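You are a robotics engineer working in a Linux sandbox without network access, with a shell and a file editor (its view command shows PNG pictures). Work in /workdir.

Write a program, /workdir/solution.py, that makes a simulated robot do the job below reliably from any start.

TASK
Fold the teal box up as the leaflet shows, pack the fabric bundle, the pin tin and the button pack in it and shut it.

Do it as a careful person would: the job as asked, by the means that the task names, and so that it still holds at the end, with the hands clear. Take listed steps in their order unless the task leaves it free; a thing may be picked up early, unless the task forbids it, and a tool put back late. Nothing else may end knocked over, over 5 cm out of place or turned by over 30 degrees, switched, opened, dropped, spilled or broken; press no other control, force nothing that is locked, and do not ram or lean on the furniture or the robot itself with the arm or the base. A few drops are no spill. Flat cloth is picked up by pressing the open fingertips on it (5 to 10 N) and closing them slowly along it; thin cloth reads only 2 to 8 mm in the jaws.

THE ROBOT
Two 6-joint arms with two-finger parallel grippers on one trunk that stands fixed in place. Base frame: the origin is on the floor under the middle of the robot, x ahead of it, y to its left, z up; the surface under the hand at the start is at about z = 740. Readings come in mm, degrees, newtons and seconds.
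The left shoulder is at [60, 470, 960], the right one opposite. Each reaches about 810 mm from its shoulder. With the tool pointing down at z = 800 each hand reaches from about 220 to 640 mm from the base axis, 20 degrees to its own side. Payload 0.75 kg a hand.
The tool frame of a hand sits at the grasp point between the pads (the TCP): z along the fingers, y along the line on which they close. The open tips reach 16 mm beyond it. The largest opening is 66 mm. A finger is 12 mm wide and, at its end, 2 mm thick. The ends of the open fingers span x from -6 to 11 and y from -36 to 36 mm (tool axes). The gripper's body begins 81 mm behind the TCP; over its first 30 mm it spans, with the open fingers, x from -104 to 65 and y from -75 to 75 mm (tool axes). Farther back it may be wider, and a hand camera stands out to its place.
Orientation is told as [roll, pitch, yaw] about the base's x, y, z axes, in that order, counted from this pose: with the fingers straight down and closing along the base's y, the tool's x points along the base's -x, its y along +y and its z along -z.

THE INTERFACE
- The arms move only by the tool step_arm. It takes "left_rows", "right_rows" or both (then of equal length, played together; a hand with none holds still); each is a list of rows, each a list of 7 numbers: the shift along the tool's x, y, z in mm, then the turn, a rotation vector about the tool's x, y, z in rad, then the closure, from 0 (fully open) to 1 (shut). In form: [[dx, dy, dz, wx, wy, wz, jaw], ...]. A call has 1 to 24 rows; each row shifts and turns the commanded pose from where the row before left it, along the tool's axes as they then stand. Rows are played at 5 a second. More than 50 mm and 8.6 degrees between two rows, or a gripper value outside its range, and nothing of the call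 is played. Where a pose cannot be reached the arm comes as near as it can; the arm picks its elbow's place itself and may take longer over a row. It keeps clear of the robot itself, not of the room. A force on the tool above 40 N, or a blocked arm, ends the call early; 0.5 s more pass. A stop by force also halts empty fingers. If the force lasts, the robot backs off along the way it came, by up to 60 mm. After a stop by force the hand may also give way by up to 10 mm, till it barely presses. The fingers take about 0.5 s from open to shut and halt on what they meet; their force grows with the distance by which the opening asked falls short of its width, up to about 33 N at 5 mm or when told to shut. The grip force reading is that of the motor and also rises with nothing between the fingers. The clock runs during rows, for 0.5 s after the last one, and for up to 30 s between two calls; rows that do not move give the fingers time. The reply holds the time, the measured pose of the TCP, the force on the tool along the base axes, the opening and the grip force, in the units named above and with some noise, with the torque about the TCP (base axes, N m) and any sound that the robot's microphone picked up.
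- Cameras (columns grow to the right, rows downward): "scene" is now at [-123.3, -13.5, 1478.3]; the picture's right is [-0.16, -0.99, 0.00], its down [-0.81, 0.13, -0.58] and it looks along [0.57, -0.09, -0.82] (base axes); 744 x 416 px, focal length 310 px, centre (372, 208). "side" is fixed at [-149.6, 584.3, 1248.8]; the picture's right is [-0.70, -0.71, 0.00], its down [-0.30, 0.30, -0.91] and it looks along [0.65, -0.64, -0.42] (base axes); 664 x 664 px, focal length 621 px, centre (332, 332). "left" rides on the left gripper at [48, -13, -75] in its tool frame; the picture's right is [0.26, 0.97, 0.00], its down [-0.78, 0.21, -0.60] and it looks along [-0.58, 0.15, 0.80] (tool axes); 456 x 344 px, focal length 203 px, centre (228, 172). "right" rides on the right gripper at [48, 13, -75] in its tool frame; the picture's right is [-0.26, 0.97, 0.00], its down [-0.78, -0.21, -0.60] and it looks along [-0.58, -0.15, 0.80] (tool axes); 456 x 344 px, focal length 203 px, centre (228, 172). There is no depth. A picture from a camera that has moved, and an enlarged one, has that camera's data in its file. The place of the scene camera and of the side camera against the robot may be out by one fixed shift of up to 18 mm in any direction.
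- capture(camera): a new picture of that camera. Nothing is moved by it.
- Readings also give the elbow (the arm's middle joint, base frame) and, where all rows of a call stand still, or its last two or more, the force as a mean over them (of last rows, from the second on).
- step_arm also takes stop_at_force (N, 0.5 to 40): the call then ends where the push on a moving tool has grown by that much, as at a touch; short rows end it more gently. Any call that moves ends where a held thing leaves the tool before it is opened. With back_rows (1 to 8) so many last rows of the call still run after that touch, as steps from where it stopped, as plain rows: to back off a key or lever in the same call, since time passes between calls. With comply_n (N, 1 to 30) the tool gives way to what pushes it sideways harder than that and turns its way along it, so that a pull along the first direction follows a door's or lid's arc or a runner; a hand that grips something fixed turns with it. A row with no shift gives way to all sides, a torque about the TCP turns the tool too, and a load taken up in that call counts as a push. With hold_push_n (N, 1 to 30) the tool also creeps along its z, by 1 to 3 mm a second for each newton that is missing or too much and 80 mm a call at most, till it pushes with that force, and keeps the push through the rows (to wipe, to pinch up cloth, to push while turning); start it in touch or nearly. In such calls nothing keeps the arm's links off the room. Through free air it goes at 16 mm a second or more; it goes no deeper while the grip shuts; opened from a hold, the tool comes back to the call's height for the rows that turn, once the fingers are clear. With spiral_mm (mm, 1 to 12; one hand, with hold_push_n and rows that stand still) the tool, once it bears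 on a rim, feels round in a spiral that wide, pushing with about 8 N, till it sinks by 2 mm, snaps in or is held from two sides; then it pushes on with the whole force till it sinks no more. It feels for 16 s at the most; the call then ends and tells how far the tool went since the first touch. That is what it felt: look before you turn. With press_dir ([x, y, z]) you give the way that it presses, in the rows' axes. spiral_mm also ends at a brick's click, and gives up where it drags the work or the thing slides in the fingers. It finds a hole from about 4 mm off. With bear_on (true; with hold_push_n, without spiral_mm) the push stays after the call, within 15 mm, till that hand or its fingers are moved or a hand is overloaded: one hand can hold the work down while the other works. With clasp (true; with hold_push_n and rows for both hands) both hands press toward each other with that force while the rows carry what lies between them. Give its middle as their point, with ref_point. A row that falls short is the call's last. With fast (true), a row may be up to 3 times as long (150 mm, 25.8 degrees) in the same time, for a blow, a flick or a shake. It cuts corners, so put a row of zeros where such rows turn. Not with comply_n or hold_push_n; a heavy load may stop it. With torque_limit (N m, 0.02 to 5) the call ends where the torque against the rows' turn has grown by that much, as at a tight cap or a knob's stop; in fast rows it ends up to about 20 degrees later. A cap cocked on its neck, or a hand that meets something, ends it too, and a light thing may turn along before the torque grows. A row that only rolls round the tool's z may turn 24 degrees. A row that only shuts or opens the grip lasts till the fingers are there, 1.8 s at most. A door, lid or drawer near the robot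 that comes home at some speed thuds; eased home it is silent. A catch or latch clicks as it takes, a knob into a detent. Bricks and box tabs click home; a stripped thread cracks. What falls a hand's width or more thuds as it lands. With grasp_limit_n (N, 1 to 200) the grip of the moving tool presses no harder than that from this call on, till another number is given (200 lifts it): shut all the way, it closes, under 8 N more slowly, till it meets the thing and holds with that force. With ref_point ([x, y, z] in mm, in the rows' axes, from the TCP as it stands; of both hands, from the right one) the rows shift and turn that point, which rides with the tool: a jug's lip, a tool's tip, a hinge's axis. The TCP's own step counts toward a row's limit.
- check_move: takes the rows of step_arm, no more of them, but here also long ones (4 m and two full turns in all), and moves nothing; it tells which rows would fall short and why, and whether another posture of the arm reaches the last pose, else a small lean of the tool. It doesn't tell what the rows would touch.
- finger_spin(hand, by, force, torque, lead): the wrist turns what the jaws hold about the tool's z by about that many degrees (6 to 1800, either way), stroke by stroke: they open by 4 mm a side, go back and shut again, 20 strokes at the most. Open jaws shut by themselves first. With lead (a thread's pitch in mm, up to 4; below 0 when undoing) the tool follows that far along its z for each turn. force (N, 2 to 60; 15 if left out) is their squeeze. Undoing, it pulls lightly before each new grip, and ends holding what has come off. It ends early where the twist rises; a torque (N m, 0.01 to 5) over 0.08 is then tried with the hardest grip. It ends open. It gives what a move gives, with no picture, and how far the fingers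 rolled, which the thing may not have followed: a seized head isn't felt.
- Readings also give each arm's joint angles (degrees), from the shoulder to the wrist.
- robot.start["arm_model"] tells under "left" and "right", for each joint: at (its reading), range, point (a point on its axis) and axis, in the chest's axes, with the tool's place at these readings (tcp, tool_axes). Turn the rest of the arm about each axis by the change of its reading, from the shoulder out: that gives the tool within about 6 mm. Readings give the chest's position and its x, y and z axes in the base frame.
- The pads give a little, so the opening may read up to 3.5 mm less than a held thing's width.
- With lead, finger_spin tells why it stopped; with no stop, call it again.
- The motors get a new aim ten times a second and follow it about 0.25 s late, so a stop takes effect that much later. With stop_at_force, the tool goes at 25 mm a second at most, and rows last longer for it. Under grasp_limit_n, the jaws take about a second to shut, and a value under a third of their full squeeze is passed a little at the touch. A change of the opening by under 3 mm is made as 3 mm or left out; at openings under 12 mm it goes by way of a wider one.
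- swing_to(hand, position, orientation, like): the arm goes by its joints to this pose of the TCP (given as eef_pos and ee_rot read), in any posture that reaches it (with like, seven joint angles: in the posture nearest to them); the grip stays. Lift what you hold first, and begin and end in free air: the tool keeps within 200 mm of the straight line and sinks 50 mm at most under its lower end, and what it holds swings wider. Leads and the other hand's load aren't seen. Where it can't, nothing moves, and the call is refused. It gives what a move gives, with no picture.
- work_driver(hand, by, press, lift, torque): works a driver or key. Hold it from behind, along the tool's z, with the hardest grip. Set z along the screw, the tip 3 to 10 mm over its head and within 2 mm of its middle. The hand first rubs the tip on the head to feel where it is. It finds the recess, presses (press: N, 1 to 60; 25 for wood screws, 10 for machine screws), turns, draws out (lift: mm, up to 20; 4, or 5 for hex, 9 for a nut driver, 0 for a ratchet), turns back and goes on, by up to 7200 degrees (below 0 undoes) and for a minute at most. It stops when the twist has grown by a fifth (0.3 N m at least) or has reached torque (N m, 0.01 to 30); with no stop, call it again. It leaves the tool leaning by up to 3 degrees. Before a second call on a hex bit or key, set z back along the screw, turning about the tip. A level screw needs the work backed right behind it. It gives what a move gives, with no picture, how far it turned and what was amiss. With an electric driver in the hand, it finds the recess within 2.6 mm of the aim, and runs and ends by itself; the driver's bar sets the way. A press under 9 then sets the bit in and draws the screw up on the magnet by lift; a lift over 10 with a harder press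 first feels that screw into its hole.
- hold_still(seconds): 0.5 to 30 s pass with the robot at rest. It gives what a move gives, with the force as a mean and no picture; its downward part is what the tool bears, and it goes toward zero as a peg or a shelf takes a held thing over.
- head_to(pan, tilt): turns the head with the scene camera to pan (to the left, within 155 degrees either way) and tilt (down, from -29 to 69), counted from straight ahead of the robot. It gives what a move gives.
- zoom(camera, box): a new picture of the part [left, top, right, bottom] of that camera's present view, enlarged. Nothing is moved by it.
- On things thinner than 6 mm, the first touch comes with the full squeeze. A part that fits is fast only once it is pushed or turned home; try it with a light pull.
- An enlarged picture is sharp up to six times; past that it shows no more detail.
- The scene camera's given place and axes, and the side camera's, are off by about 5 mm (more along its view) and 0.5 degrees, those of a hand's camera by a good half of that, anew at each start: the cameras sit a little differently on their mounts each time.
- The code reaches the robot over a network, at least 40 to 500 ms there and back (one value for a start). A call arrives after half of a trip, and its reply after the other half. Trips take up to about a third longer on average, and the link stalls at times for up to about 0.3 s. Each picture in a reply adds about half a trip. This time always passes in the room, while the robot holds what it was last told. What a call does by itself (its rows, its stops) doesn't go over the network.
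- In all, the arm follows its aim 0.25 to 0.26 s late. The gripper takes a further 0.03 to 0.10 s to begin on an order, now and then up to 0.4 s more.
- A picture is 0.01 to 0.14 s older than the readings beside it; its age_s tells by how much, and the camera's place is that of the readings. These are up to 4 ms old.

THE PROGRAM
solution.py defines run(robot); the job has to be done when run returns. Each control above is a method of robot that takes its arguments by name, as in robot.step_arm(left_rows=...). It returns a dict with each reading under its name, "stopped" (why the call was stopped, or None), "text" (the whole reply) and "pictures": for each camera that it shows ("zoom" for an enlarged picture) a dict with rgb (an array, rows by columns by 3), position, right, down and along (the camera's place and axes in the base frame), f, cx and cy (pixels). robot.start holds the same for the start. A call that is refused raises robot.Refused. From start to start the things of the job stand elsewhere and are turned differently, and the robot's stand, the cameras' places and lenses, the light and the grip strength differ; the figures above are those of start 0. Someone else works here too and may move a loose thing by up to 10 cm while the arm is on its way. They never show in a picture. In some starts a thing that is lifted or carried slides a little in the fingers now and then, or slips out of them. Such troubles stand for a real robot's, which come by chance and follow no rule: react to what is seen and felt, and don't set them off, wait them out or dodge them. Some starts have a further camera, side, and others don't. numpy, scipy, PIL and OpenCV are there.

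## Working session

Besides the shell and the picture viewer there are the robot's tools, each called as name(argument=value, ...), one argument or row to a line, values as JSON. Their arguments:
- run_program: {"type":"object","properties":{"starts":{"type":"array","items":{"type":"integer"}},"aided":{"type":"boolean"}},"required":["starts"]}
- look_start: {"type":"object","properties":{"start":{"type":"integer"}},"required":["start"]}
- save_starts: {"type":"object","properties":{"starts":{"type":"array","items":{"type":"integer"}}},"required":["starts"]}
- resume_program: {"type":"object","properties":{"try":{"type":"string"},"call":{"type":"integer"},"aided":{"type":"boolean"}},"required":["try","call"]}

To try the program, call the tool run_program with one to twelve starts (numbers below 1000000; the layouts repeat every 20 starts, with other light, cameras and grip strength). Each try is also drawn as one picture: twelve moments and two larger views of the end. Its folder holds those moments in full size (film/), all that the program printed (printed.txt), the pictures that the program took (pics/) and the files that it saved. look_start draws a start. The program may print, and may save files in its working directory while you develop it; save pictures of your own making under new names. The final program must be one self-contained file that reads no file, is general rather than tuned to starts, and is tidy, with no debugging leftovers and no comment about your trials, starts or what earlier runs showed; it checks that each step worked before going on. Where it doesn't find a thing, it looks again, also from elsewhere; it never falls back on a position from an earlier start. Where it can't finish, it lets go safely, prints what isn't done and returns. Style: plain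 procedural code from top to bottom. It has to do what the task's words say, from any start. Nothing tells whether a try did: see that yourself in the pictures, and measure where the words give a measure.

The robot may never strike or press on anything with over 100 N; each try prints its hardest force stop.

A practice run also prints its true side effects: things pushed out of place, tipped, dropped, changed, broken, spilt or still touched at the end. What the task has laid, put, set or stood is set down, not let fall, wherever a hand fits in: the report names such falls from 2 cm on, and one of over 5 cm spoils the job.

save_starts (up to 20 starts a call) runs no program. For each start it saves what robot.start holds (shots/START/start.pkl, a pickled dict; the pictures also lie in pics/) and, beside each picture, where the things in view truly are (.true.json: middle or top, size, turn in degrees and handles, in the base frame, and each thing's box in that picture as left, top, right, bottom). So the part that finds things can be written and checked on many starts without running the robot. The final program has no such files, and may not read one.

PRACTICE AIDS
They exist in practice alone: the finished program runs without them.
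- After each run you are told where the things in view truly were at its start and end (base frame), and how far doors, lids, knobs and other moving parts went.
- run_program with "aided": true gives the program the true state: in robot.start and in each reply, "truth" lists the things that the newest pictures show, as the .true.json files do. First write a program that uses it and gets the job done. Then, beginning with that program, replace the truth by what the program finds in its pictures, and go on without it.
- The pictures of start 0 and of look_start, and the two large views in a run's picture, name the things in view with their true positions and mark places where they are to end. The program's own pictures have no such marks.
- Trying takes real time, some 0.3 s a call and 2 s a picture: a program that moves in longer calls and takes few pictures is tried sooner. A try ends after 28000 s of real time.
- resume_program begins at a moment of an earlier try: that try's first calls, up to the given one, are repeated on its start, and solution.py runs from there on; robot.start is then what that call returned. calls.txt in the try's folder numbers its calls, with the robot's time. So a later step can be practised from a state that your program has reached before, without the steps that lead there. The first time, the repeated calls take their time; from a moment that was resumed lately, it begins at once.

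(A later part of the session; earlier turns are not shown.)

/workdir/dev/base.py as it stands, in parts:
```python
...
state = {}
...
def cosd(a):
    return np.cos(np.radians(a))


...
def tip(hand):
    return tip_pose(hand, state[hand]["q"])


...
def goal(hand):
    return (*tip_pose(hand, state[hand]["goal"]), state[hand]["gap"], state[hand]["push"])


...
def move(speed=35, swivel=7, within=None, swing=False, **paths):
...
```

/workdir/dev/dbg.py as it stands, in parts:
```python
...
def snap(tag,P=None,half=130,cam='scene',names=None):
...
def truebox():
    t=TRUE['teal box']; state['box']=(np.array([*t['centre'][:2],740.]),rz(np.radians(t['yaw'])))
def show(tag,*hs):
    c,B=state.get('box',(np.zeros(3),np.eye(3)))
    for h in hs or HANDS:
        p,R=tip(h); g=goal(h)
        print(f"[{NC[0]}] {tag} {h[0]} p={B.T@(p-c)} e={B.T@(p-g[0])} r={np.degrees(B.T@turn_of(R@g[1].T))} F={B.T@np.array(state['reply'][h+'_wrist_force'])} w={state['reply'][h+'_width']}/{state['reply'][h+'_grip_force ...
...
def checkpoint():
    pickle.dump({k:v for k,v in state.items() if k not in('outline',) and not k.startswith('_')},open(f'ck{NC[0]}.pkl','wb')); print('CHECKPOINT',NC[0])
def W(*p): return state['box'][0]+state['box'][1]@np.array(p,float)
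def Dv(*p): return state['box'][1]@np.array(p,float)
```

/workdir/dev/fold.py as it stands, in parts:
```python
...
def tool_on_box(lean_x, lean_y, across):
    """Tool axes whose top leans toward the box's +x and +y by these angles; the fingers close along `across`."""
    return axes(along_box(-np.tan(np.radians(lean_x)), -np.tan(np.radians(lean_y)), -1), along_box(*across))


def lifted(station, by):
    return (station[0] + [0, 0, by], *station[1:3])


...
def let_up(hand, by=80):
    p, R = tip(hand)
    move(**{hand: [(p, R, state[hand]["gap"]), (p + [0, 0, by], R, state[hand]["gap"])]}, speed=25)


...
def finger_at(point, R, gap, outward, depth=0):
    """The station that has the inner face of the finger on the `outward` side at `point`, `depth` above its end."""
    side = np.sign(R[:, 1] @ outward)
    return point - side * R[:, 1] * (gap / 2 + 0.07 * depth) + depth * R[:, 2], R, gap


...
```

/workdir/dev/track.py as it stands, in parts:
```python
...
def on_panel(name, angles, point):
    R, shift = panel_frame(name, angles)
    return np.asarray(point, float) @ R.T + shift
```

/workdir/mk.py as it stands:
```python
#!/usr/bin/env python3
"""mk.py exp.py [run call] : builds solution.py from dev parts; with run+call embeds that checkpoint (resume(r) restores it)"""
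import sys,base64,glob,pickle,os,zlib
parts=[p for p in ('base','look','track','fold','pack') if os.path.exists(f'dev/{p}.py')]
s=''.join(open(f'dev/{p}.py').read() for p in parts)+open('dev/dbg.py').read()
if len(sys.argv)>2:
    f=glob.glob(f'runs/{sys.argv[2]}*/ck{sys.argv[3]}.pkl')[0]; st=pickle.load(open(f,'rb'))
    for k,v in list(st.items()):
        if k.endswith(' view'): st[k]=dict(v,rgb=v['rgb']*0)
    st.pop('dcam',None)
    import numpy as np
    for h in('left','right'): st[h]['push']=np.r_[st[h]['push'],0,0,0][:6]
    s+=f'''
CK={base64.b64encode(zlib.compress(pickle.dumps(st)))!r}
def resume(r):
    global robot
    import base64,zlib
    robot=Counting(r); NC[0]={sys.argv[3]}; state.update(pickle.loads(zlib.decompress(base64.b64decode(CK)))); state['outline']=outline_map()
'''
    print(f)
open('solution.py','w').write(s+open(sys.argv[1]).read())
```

resume_program(
  try="026_start7",
  call=234,
  aided=true,
)

```text
start 7: the program ran to its end; ended at 509 s after 22 calls; force stops 0; side effects: kit box is still touched; picture: runs/027_start7/film.png
truly, at the start (base frame, mm): teal box middle [336.0, -103.0, 741.0], turned -126.0 degrees; fabric bundle middle [247.0, 299.0, 749.0], turned 159.0 degrees; teal box inside top [337.0, -104.0, 743.0], turned -126.0 degrees; pin tin middle [349.0, 299.0, 749.0], turned 171.0 degrees; button pack middle [464.0, 263.0, 749.0], turned 75.0 degrees; teal box front wall middle [245.0, -37.0, 741.0], turned to -0.0 degrees (shut 90.0, open 0.0); teal box left front ear middle [308.0, 50.0, 741.0], turned to -0.0 degrees (shut 90.0, open 0.0); teal box wall top middle [222.0, -20.0, 741.0], turned to -0.0 degrees (shut 90.0, open 0.0); teal box inner wall middle [199.0, -3.0, 741.0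], turned to -0.0 degrees (shut 90.0, open 0.0); teal box left side middle [399.0, -17.0, 741.0], turned to -0.0 degrees (shut 90.0, open 0.0); teal box right front ear middle [182.0, -123.0, 741.0], turned to -0.0 degrees (shut 90.0, open 0.0); teal box right side middle [272.0, -190.0, 741.0], turned to -0.0 degrees (shut 90.0, open 0.0); teal box back wall middle [426.0, -169.0, 741.0], turned to -0.0 degrees (shut 90.0, open 0.0); teal box left back ear middle [489.0, -83.0, 741.0], turned to 0.0 degrees (shut 90.0, open 0.0); thread cone middle [595.0, 615.0, 771.0], turned -90.0 degrees; teal box right back ear middle [362.0, -255.0, 741.0], turned to 0.0 degrees (shut 90.0, open 0.0)
truly, at the end (base frame, mm): teal box middle [411.0, -29.0, 741.0], turned -159.0 degrees; fabric bundle middle [247.0, 299.0, 749.0], turned 159.0 degrees; teal box inside top [411.0, -30.0, 743.0], turned -159.0 degrees; pin tin middle [349.0, 299.0, 749.0], turned 171.0 degrees; button pack middle [464.0, 263.0, 749.0], turned 75.0 degrees; teal box back wall middle [451.0, -133.0, 741.0], turned to 0.0 degrees (shut 90.0, open 0.0); teal box inner wall middle [351.0, 129.0, 748.0], turned to 1.5 degrees (shut 90.0, open 0.0); teal box left back ear middle [498.0, -89.0, 773.0], turned to 81.6 degrees (shut 90.0, open 0.0); teal box right back ear middle [384.0, -132.0, 774.0], turned to 81.9 degrees (shut 90.0, open 0.0); teal box wall top middle [360.0, 103.0, 742.0], turned to 10.6 degrees (shut 90.0, open 0.0); teal box front wall middle [371.0, 76.0, 742.0], turned to 0.3 degrees (shut 90.0, open 0.0); teal box left side middle [493.0, 3.0, 766.0], turned to 76.2 degrees (shut 90.0, open 0.0); teal box right side middle [328.0, -60.0, 766.0], turned to 73.1 degrees (shut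 90.0, open 0.0); teal box right front ear middle [323.0, 31.0, 774.0], turned to 82.4 degrees (shut 90.0, open 0.0); teal box left front ear middle [435.0, 74.0, 773.0], turned to 81.4 degrees (shut 90.0, open 0.0); teal box lid middle [489.0, -233.0, 742.0], turned to -0.0 degrees (shut 90.0, open 0.0)
truly, parts that move: teal box front wall turns from 90 (shut) to 0 (open) degrees: -0 at the start, -0 to 2.9 on the way, 0.3 at the end; teal box left front ear turns from 90 (shut) to 0 (open) degrees: -0 at the start, -1.2 to 140.2 on the way, 81.4 at the end; teal box wall top turns from 90 (shut) to 0 (open) degrees: -0 at the start, -0.1 to 15.6 on the way, 10.6 at the end; teal box inner wall turns from 90 (shut) to 0 (open) degrees: -0 at the start, -0 to 14.9 on the way, 1.5 at the end; teal box left side turns from 90 (shut) to 0 (open) degrees: -0 at the start, -0 to 82.5 on the way, 76.2 at the end; teal box right front ear turns from 90 (shut) to 0 (open) degrees: -0 at the start, -1.1 to 142.4 on the way, 82.4 at the end; teal box right side turns from 90 (shut) to 0 (open) degrees: -0 at the start, -0 to 80.2 on the way, 73.1 at the end; teal box back wall turns from 90 (shut) to 0 (open) degrees: -0 at the start, -0 to -0 on the way, 0 at the end
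[236] : box [412.0, -28.0, 741.0] y-159.0 t0 LBE=82 RBE=82 LFE=81 LS=76 RS=73 RFE=82
[244] push l p=[   1.1 -170.6    7. ] e=[ 1.1 -1.9  0.6] r=[-0.2  0.1  0.2] F=[  0.7 -11.4  11.8] w=50.5/3.2
[245] grip l p=[   1.5 -170.5    6.2] e=[ 1.5 -1.8 -0.2] r=[-0.2 -0.   0.1] F=[  2.3 -18.8   7.3] w=45.5/5.8
[246] : box [411.0, -28.0, 741.0] y-159.0 t0 LBE=82 RBE=82 RFE=82 RS=73 LS=76 LFE=81
[247] 6 l p=[   1.8 -171.2   10.9] e=[ 1.8 -3.  -6.7] r=[-0.6 -0.4  0.7] F=[ -2.  -10.9  -7.4] w=43.8/6.2
[248] : box [411.0, -28.0, 741.0] y-159.0 t0 LBE=82 FW=2 RBE=82 RFE=82 LS=76 RS=73 LFE=81
[249] 18 l p=[   2.  -164.1   37.6] e=[ 2.  -0.6 -1.8] r=[ 0.  -0.2  0.6] F=[  0.9 -14.1  -3.4] w=42.0/5.0
[250] : box [411.0, -29.0, 741.0] y-159.0 t0 IW=15 WT=16 LBE=82 RBE=82 FW=3 RFE=82 LFE=81 LS=76 RS=73
[251] 30 l p=[   6.9 -147.    62.1] e=[6.9 7.5 2.4] r=[ 1.3 -0.1  0.2] F=[ 0.9 -3.  -6.3] w=16.8/0.0
[252] : box [411.0, -29.0, 741.0] y-159.0 t0 LBE=82 RBE=82 IW=2 WT=11 RFE=82 LFE=81 LS=76 RS=73
[253] 45 l p=[   4.6 -135.6   82. ] e=[4.6 2.  0.3] r=[ 0.7 -0.3  0.2] F=[-0.2 -3.4 -6.3] w=0.0/8.5
[254] : box [411.0, -29.0, 741.0] y-159.0 t0 LBE=82 RBE=82 IW=2 WT=11 RFE=82 LFE=81 LS=76 RS=73
[256] rel: box [411.0, -29.0, 741.0] y-159.0 t0 IW=2 LBE=82 RBE=82 WT=11 LS=76 RS=73 RFE=82 LFE=81
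CHECKPOINT 256
```

```bash
cd /workdir
cat > dev/e16.py <<'E'
def look(tag=''):
    snap(tag,half=200); truebox()
def sound(): print('   ',[l for l in state['reply']['text'].split('\n') if any(w in l for w in('sound','click','hear','micro'))],[k for k in state['reply'] if not k.startswith(('left','right'))])
def run(r):
    resume(r); look()
    def P(fw,wt,iw,rr=28): return W(*on_panel('inner',{'front':fw,'top':wt,'inner':iw},(0,-144.4-rr,0)))
    def f(p,lean,gap,finger=-1,F=(0,0)): return (*finger_at(p,tool_on_box(0,-lean,(0,1,0)),gap,Dv(0,finger,0)),Dv(0,*F))
    move(left=f(W(0,-204,30),28,50)); move(left=f(W(0,-204,8),28,50),within=1)
    move(left=f(W(0,-202,2),28,50,F=(0,-1)),speed=4); show('down','left')
    move(left=[f(W(0,-186,2),28,50),f(W(0,-174,10),28,50,F=(.5,.5)),f(P(10,25,10),28,50,F=(.5,.5))],speed=3); show('in','left'); snap('',half=200)
    move(left=[f(P(30,20,10),28,50,F=(.5,.5)),f(P(60,15,10),28,50,F=(.7,0))],speed=5); show('60','left'); snap('',half=200)
    move(left=[f(P(90,15,10),28,50,F=(1,0))],speed=5); show('90','left'); snap('',half=200)
    move(left=[f(P(92,40,15),28,50,F=(1,-.5)),f(P(92,65,20),28,50,F=(0,-1))],speed=4); show('over','left'); snap('',half=200)
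    checkpoint()
    move(left=[f(P(92,70,22),28,14,F=(0,-1)),f(P(92,75,25),0,14,F=(0,-1))],speed=4,swivel=4); show('upright','left'); snap('',half=200)
    p=P(92,75,25,38); y=(state['box'][1].T@(p-state['box'][0]))[1]
    move(left=[f(p+[0,0,8],0,14,1),f(p+[0,0,8],0,y+98,1)],speed=4); show('open','left'); snap('',half=200)
    path=[]
    for wt,iw in((80,30),(88,45),(90,60),(90,75)):
        p=P(90,wt,iw,38); y=(state['box'][1].T@(p-state['box'][0]))[1]; path.append(f(p,0,y+91,1,F=(0,-1)))
    move(left=path[:2],speed=3); show('45','left'); snap('',half=200)
    move(left=path[2:],speed=3); show('75','left'); snap('',half=200); sound()
    move(left=[(W(0,-83.3,14),path[0][1],0)]*3,grasp_limit_n=12); show('squeeze','left'); sound(); snap('',half=200)
    move(left=[(W(0,-83.3,14),path[0][1],30),(W(0,-83.3,90),path[0][1],30)],grasp_limit_n=200); snap('rel',half=200)
    checkpoint()
E
python3 mk.py dev/e16.py 027_start7 256; python3 dev/fake.py
```

```text
runs/027_start7/ck256.pkl
! run 845 n2 apart166 | l q4>15 reach368 plat39 dq29 body92 q=[-44  22 123 -49  15 163]Traceback (most recent call last):
  File "/workdir/dev/fake.py", line 38, in <module>
    G['run'](Rb()); print('calls',n[0])
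    ~~~~~~~~^^^^^^
  File "<string>", line 845, in run
  File "<string>", line 316, in move
  File "<string>", line 244, in lay_out
x.Trouble: the left hand can't reach [347. 142. 760.]
```

```bash
cd /workdir; sed -i 's/tool_on_box(0,-lean,(0,1,0))/tool_on_box(0,-lean,(0,-1,0))/; s/,28,50/,24,50/g; s/,28,14/,24,14/; s/    move(left=f(W(0,-204,30),24,50)); /    move(left=lifted(goal("left"),70)); move(left=f(W(0,-204,90),24,50),swing=True); /' dev/e16.py; python3 mk.py dev/e16.py 027_start7 256; python3 dev/fake.py -v
```

```text
runs/027_start7/ck256.pkl
  run 845 n3 apart154 | l q4>37 reach407 plat78 dq4 body147 q=[-47  16 107  -7  44 119]
  run 845 n21 apart163 | l q4>29 reach404 plat88 dq8 body158 q=[-44  14 117 -21  29 -45]
  run 845 n4 apart174 | l q4>16 reach359 plat86 dq8 body76 q=[-44  26 119 -38  16 -27]
  run 846 n2 apart171 | l q4>16 reach357 plat86 dq1 body70 q=[-44  27 119 -39  16 -26]
  run 847 n20 apart134 | l q4>16 reach393 plat88 dq1 body70 q=[-46  27 110 -24  23 -44]
  run 848 n15 apart89 | l q4>23 reach440 plat101 dq1 body105 q=[-49  27  98 -15  33 -56]
  run 849 n9 apart46 | l q4>34 reach482 plat119 dq1 body149 q=[-50  33  86 -12  39 -61]
! run 850 n10 apart22 | l q4>39 reach501 plat134 dq1 body126 q=[-51  40  80 -11  39 -62]
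  run 852 n12 apart26 | l q4>35 reach569 plat136 dq7 body117 q=[-53  55  51   0  75 -72]
  run 854 n8 apart29 | l q4>70 reach568 plat141 dq2 body150 q=[-53  48  62   0  70 -71]
! run 858 n10 apart20 | l q4>66 reach546 plat141 dq0 body125 q=[-53  50  64   0  66 -71]
! run 859 n6 apart21 | l q4>63 reach540 plat138 dq1 body113 q=[-52  50  68   0  63 -71]
  run 860 n3 apart28 | l q4>62 reach530 plat136 dq1 body111 q=[-52  49  69   0  62 -71]
  run 861 n4 apart28 | l q4>62 reach536 plat136 dq3 body111 q=[-52  42  66   0  72 -71]
calls 14
```

resume_program(
  try="027_start7",
  call=256,
  aided=true,
)

```text
start 7: the program crashed; ended at 551 s after 27 calls; force stops 1, the hardest at 40 N; side effects: kit box is still touched; kit box inner is still touched; kit box right back ear is still touched; picture: runs/028_start7/film.png
truly, at the start (base frame, mm): teal box middle [336.0, -103.0, 741.0], turned -126.0 degrees; fabric bundle middle [247.0, 299.0, 749.0], turned 159.0 degrees; teal box inside top [337.0, -104.0, 743.0], turned -126.0 degrees; pin tin middle [349.0, 299.0, 749.0], turned 171.0 degrees; button pack middle [464.0, 263.0, 749.0], turned 75.0 degrees; teal box front wall middle [245.0, -37.0, 741.0], turned to -0.0 degrees (shut 90.0, open 0.0); teal box left front ear middle [308.0, 50.0, 741.0], turned to -0.0 degrees (shut 90.0, open 0.0); teal box wall top middle [222.0, -20.0, 741.0], turned to -0.0 degrees (shut 90.0, open 0.0); teal box inner wall middle [199.0, -3.0, 741.0], turned to -0.0 degrees (shut 90.0, open 0.0); teal box left side middle [399.0, -17.0, 741.0], turned to -0.0 degrees (shut 90.0, open 0.0); teal box right front ear middle [182.0, -123.0, 741.0], turned to -0.0 degrees (shut 90.0, open 0.0); teal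 box right side middle [272.0, -190.0, 741.0], turned to -0.0 degrees (shut 90.0, open 0.0); teal box back wall middle [426.0, -169.0, 741.0], turned to -0.0 degrees (shut 90.0, open 0.0); teal box left back ear middle [489.0, -83.0, 741.0], turned to 0.0 degrees (shut 90.0, open 0.0); thread cone middle [595.0, 615.0, 771.0], turned -90.0 degrees; teal box right back ear middle [362.0, -255.0, 741.0], turned to 0.0 degrees (shut 90.0, open 0.0)
truly, at the end (base frame, mm): teal box middle [410.0, -28.0, 741.0], turned -159.0 degrees; fabric bundle middle [247.0, 299.0, 749.0], turned 159.0 degrees; teal box inside top [411.0, -30.0, 743.0], turned -159.0 degrees; pin tin middle [349.0, 299.0, 749.0], turned 171.0 degrees; button pack middle [464.0, 263.0, 749.0], turned 75.0 degrees; teal box wall top middle [381.0, 49.0, 793.0], turned to 82.4 degrees (shut 90.0, open 0.0); teal box inner wall middle [391.0, 22.0, 792.0], turned to 9.7 degrees (shut 90.0, open 0.0); teal box front wall middle [380.0, 53.0, 767.0], turned to 90.7 degrees (shut 90.0, open 0.0); teal box back wall middle [450.0, -133.0, 742.0], turned to 0.0 degrees (shut 90.0, open 0.0); teal box right back ear middle [391.0, -129.0, 767.0], turned to 81.2 degrees (shut 90.0, open 0.0); teal box left back ear middle [492.0, -91.0, 768.0], turned to 81.5 degrees (shut 90.0, open 0.0); teal box left front ear middle [433.0, 64.0, 768.0], turned to 100.6 degrees (shut 90.0, open 0.0); teal box right front ear middle [333.0, 17.0, 767.0], turned to 117.7 degrees (shut 90.0, open 0.0); teal box right side middle [333.0, -57.0, 767.0], turned to 89.0 degrees (shut 90.0, open 0.0); teal box left side middle [487.0, 1.0, 767.0], turned to 88.3 degrees (shut 90.0, open 0.0); teal box lid middle [488.0, -233.0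, 742.0], turned to -0.0 degrees (shut 90.0, open 0.0)
truly, parts that move: teal box front wall turns from 90 (shut) to 0 (open) degrees: -0 at the start, -0 to 96.2 on the way, 90.7 at the end; teal box left front ear turns from 90 (shut) to 0 (open) degrees: -0 at the start, -0 to 125 on the way, 100.6 at the end; teal box wall top turns from 90 (shut) to 0 (open) degrees: -0 at the start, -0.1 to 88.8 on the way, 82.4 at the end; teal box inner wall turns from 90 (shut) to 0 (open) degrees: -0 at the start, -0 to 23.2 on the way, 9.7 at the end; teal box left side turns from 90 (shut) to 0 (open) degrees: -0 at the start, -0 to 88.7 on the way, 88.3 at the end; teal box right front ear turns from 90 (shut) to 0 (open) degrees: -0 at the start, -0 to 125 on the way, 117.7 at the end; teal box right side turns from 90 (shut) to 0 (open) degrees: -0 at the start, -0 to 89 on the way, 89 at the end; teal box back wall turns from 90 (shut) to 0 (open) degrees: -0 at the start, -0 to -0 on the way, 0 at the end
8] w=51.2/1.1
[267] in l p=[   1.2 -142.7   40.9] e=[ 1.2 -2.2 -2.2] r=[-0.2 -0.1  0.4] F=[-0.  -3.6 -8.2] w=51.2/0.3
[268] : box [410.0, -28.0, 741.0] y-159.0 t0 IW=9 WT=23 FW=14 LBE=82 RBE=82 LFE=81 RFE=82 LS=76 RS=73
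[269] 60 l p=[  1.8 -97.9  86.3] e=[ 1.8 -2.9 -3.8] r=[-0.2  0.   0.2] F=[  3.6 -13.7   1.1] w=51.2/0.8
[270] : box [410.0, -28.0, 741.0] y-159.0 t0 IW=9 WT=23 LBE=82 RBE=82 FW=55 LFE=81 RFE=82 LS=76 RS=73
[271] 90 l p=[  1.5 -53.9  91.5] e=[ 1.5 -2.3 -3.7] r=[-0.2  0.1  0.1] F=[  3.3 -15.5  -0.1] w=51.2/0.8
[272] : box [410.0, -28.0, 741.0] y-159.0 t0 IW=8 WT=21 LBE=82 RBE=82 FW=88 RFE=91 LFE=90 LS=76 RS=73
[273] over l p=[  1.9 -30.2  75.8] e=[ 1.9 -2.2  7.4] r=[ 0.1 -0.   0.1] F=[  6.4 -21.8  14.2] w=51.5/2.1
[274] : box [410.0, -28.0, 741.0] y-159.0 t0 IW=17 WT=49 RBE=82 LBE=82 FW=96 LFE=118 RFE=121 RS=75 LS=76
CHECKPOINT 274
[275] upright l p=[  0.3 -38.1  60.6] e=[ 0.3  5.6 10.8] r=[2.1 0.3 0.2] F=[ 3.3 -9.4  9. ] w=14.8/3.4
[276] : box [410.0, -28.0, 741.0] y-159.0 t0 IW=23 WT=59 RBE=82 LBE=82 FW=94 LFE=125 RFE=125 LS=81 RS=81
[277] open l p=[  0.4 -67.7  63.1] e=[0.4 1.7 7.4] r=[ 0.6 -0.   0.2] F=[-4.8 15.6  2.5] w=57.5/0.2
[278] : box [410.0, -28.0, 741.0] y-159.0 t0 IW=14 WT=56 FW=67 RBE=82 LBE=82 LFE=85 RFE=84 RS=81 LS=82
[279] 45 l p=[  0.2 -59.4  56.4] e=[ 0.2 11.7 28.3] r=[2.8 0.3 0.2] F=[-1.7 14.4 30.8] w=41.0/0.3
[280] : box [410.0, -28.0, 741.0] y-159.0 t0 IW=11 WT=89 FW=79 RBE=82 LBE=82 LFE=101 RFE=105 RS=88 LS=88
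[281] 75 l p=[  0.3 -63.9  55.7] e=[ 0.3 16.  39.3] r=[4.2 0.8 0.2] F=[-0.6 11.4 20.6] w=21.8/0.1
[282] : box [410.0, -28.0, 741.0] y-159.0 t0 IW=9 WT=88 FW=84 RBE=81 LBE=82 LFE=104 RFE=112 RS=89 LS=89
    [] ['stopped', 'text', 'time', 'chest position', 'chest axes', 'head pan, tilt', 'truth', 'pictures']
Traceback (most recent call last):
  File "solution.py", line 860, in run
    move(left=[(W(0,-83.3,14),path[0][1],0)]*3,grasp_limit_n=12); show('squeeze','left'); sound(); snap('',half=200)
    ~~~~^^^^^^^^^^^^^^^^^^^^^^^^^^^^^^^^^^^^^^^^^^^^^^^^^^^^^^^^
  File "solution.py", line 322, in move
    raise Trouble(stopped)
<run_path>.Trouble: stopped in row 3 (left hand): the force on the tool passed its limit at 40 N (the readings are from after the stop); the commanded pose is now the measured one
```

```bash
cd /workdir
cat > dev/e16.py <<'E'
def look(tag=''):
    snap(tag,half=200); truebox()
def sound(): print('   ',[l[-80:] for l in state['reply']['text'].split('\n') if any(w in l.lower() for w in('sound','click','hear','micro'))],[k for k in state['reply'] if not k.startswith(('left','right','chest','head','t','pic','stop'))])
def run(r):
    resume(r); look()
    def P(fw,wt,iw,rr=28): return W(*on_panel('inner',{'front':fw,'top':wt,'inner':iw},(0,-144.4-rr,0)))
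    def f(p,lean,gap,finger=-1,F=(0,0)): return (*finger_at(p,tool_on_box(0,-lean,(0,-1,0)),gap,Dv(0,finger,0)),Dv(0,*F))
    move(left=lifted(goal("left"),70)); move(left=f(W(0,-204,90),24,50),swing=True); move(left=f(W(0,-204,8),24,50),within=1)
    move(left=f(W(0,-202,2),24,50,F=(0,-1)),speed=4)
    move(left=[f(W(0,-186,2),24,50),f(W(0,-174,10),24,50,F=(.5,.5)),f(P(10,25,10),24,50,F=(.5,.5))],speed=3)
    move(left=[f(P(30,20,10),24,50,F=(.5,.5)),f(P(60,20,10),24,50,F=(.7,0)),f(P(88,20,10),24,50,F=(.7,0))],speed=6); snap('up',half=200)
    move(left=[f(P(60,20,10)+[0,0,10],24,50),f(W(0,-150,150),24,66),f(W(0,-170,135),24,66,1),f(W(0,-150,85),24,66,1)],speed=20); let_up('right',70); look('free')
    Rr=tool_on_box(0,20,(-1,0,0))
    for side in(-1,1):
        Rr=tool_on_box(6*(side<0),20,(-1,0,0))
        move(right=(W(side*86,30,75),Rr,50),within=2)
        move(right=[(W(side*86,30,28),Rr,50),(W(side*82,30,28),Rr,24),(W(side*79,30,28),Rr,0),(W(side*79,30,28),Rr,0,np.array([0,0,-8.*(side>0)]))],speed=10,grasp_limit_n=15); show('pinch','right'); snap('',half=200)
        if side<0: move(right=[(W(side*82,30,28),Rr,40),(W(side*82,30,75),Rr,40)])
    checkpoint()
    move(left=[f(P(70,12,5,36),24,66,1,F=(.5,0)),f(P(90,20,10,36),24,66,1,F=(1,0))],speed=5); show('90','left'); snap('',half=200)
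    move(left=[f(P(90,40,15,36),22,66,1,F=(1,-.5)),f(P(90,60,20,36),18,66,1,F=(0,-1))],speed=4); show('over','left'); snap('',half=200)
    def g(wt,iw,lean,clear=3):
        p=P(90,wt,iw,38); y=(state['box'][1].T@(p-state['box'][0]))[1]
        return f(p,lean,(y+88+clear)/cosd(lean),1,F=(0,-1))
    move(left=[g(75,25,14,10),g(85,40,10)],speed=3); show('35','left'); snap('',half=200)
    move(left=[g(90,55,5),g(90,75,0,1)],speed=3); show('75','left'); snap('',half=200); sound()
    R=tool_on_box(0,0,(0,-1,0))
    if abs(tip('left')[0][2]-goal('left')[0][2])<8:
        move(left=[(W(0,-83.3,14),R,0)]*3,grasp_limit_n=12); show('squeeze','left'); sound(); snap('',half=200)
    move(left=[(tip('left')[0],R,40),(W(0,-83.3,100),R,40)],grasp_limit_n=200); snap('rel',half=200)
    checkpoint()
E
python3 mk.py dev/e16.py 027_start7 256; python3 dev/fake.py
```

```text
runs/027_start7/ck256.pkl
! run 853 n6 apart150 | r q4>50 reach553 plat95 dq15 body134 q=[44 29 97 26 50 98]
calls 19
```

```bash
cd /workdir; ls dev; wc -l dev/*.py; cat mk.py
```

```text
a1.py
a2.py
a3.py
a4.py
a5.py
a6.py
base.py
dbg.py
e1.py
e10.py
e11.py
e12.py
e13.py
e14.py
e15.py
e16.py
e2.py
e3.py
e4.py
e5.py
e6.py
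e7.py
e8.py
e9.py
fake.py
fold.py
g1.py
g2.py
g3.py
geo.py
kin.py
lib0.py
look.py
rect.py
t1.py
track.py
vis.py
   20 dev/a1.py
   13 dev/a2.py
   30 dev/a3.py
   28 dev/a4.py
   20 dev/a5.py
   19 dev/a6.py
  351 dev/base.py
   44 dev/dbg.py
   30 dev/e1.py
    3 dev/e10.py
   32 dev/e11.py
   21 dev/e12.py
   35 dev/e13.py
   27 dev/e14.py
   21 dev/e15.py
   31 dev/e16.py
   24 dev/e2.py
   29 dev/e3.py
   25 dev/e4.py
    7 dev/e5.py
   20 dev/e6.py
   32 dev/e7.py
    6 dev/e8.py
   24 dev/e9.py
   38 dev/fake.py
   93 dev/fold.py
   12 dev/g1.py
   20 dev/g2.py
    8 dev/g3.py
   48 dev/geo.py
   22 dev/kin.py
   43 dev/lib0.py
  303 dev/look.py
   18 dev/rect.py
   15 dev/t1.py
   40 dev/track.py
   46 dev/vis.py
 1598 total
#!/usr/bin/env python3
"""mk.py exp.py [run call] : builds solution.py from dev parts; with run+call embeds that checkpoint (resume(r) restores it)"""
import sys,base64,glob,pickle,os,zlib
parts=[p for p in ('base','look','track','fold','pack') if os.path.exists(f'dev/{p}.py')]
s=''.join(open(f'dev/{p}.py').read() for p in parts)+open('dev/dbg.py').read()
if len(sys.argv)>2:
    f=glob.glob(f'runs/{sys.argv[2]}*/ck{sys.argv[3]}.pkl')[0]; st=pickle.load(open(f,'rb'))
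    for k,v in list(st.items()):
        if k.endswith(' view'): st[k]=dict(v,rgb=v['rgb']*0)
    st.pop('dcam',None)
    import numpy as np
    for h in('left','right'): st[h]['push']=np.r_[st[h]['push'],0,0,0][:6]
    s+=f'''
CK={base64.b64encode(zlib.compress(pickle.dumps(st)))!r}
def resume(r):
    global robot
    import base64,zlib
    robot=Counting(r); NC[0]={sys.argv[3]}; state.update(pickle.loads(zlib.decompress(base64.b64decode(CK)))); state['outline']=outline_map()
'''
    print(f)
open('solution.py','w').write(s+open(sys.argv[1]).read())
```

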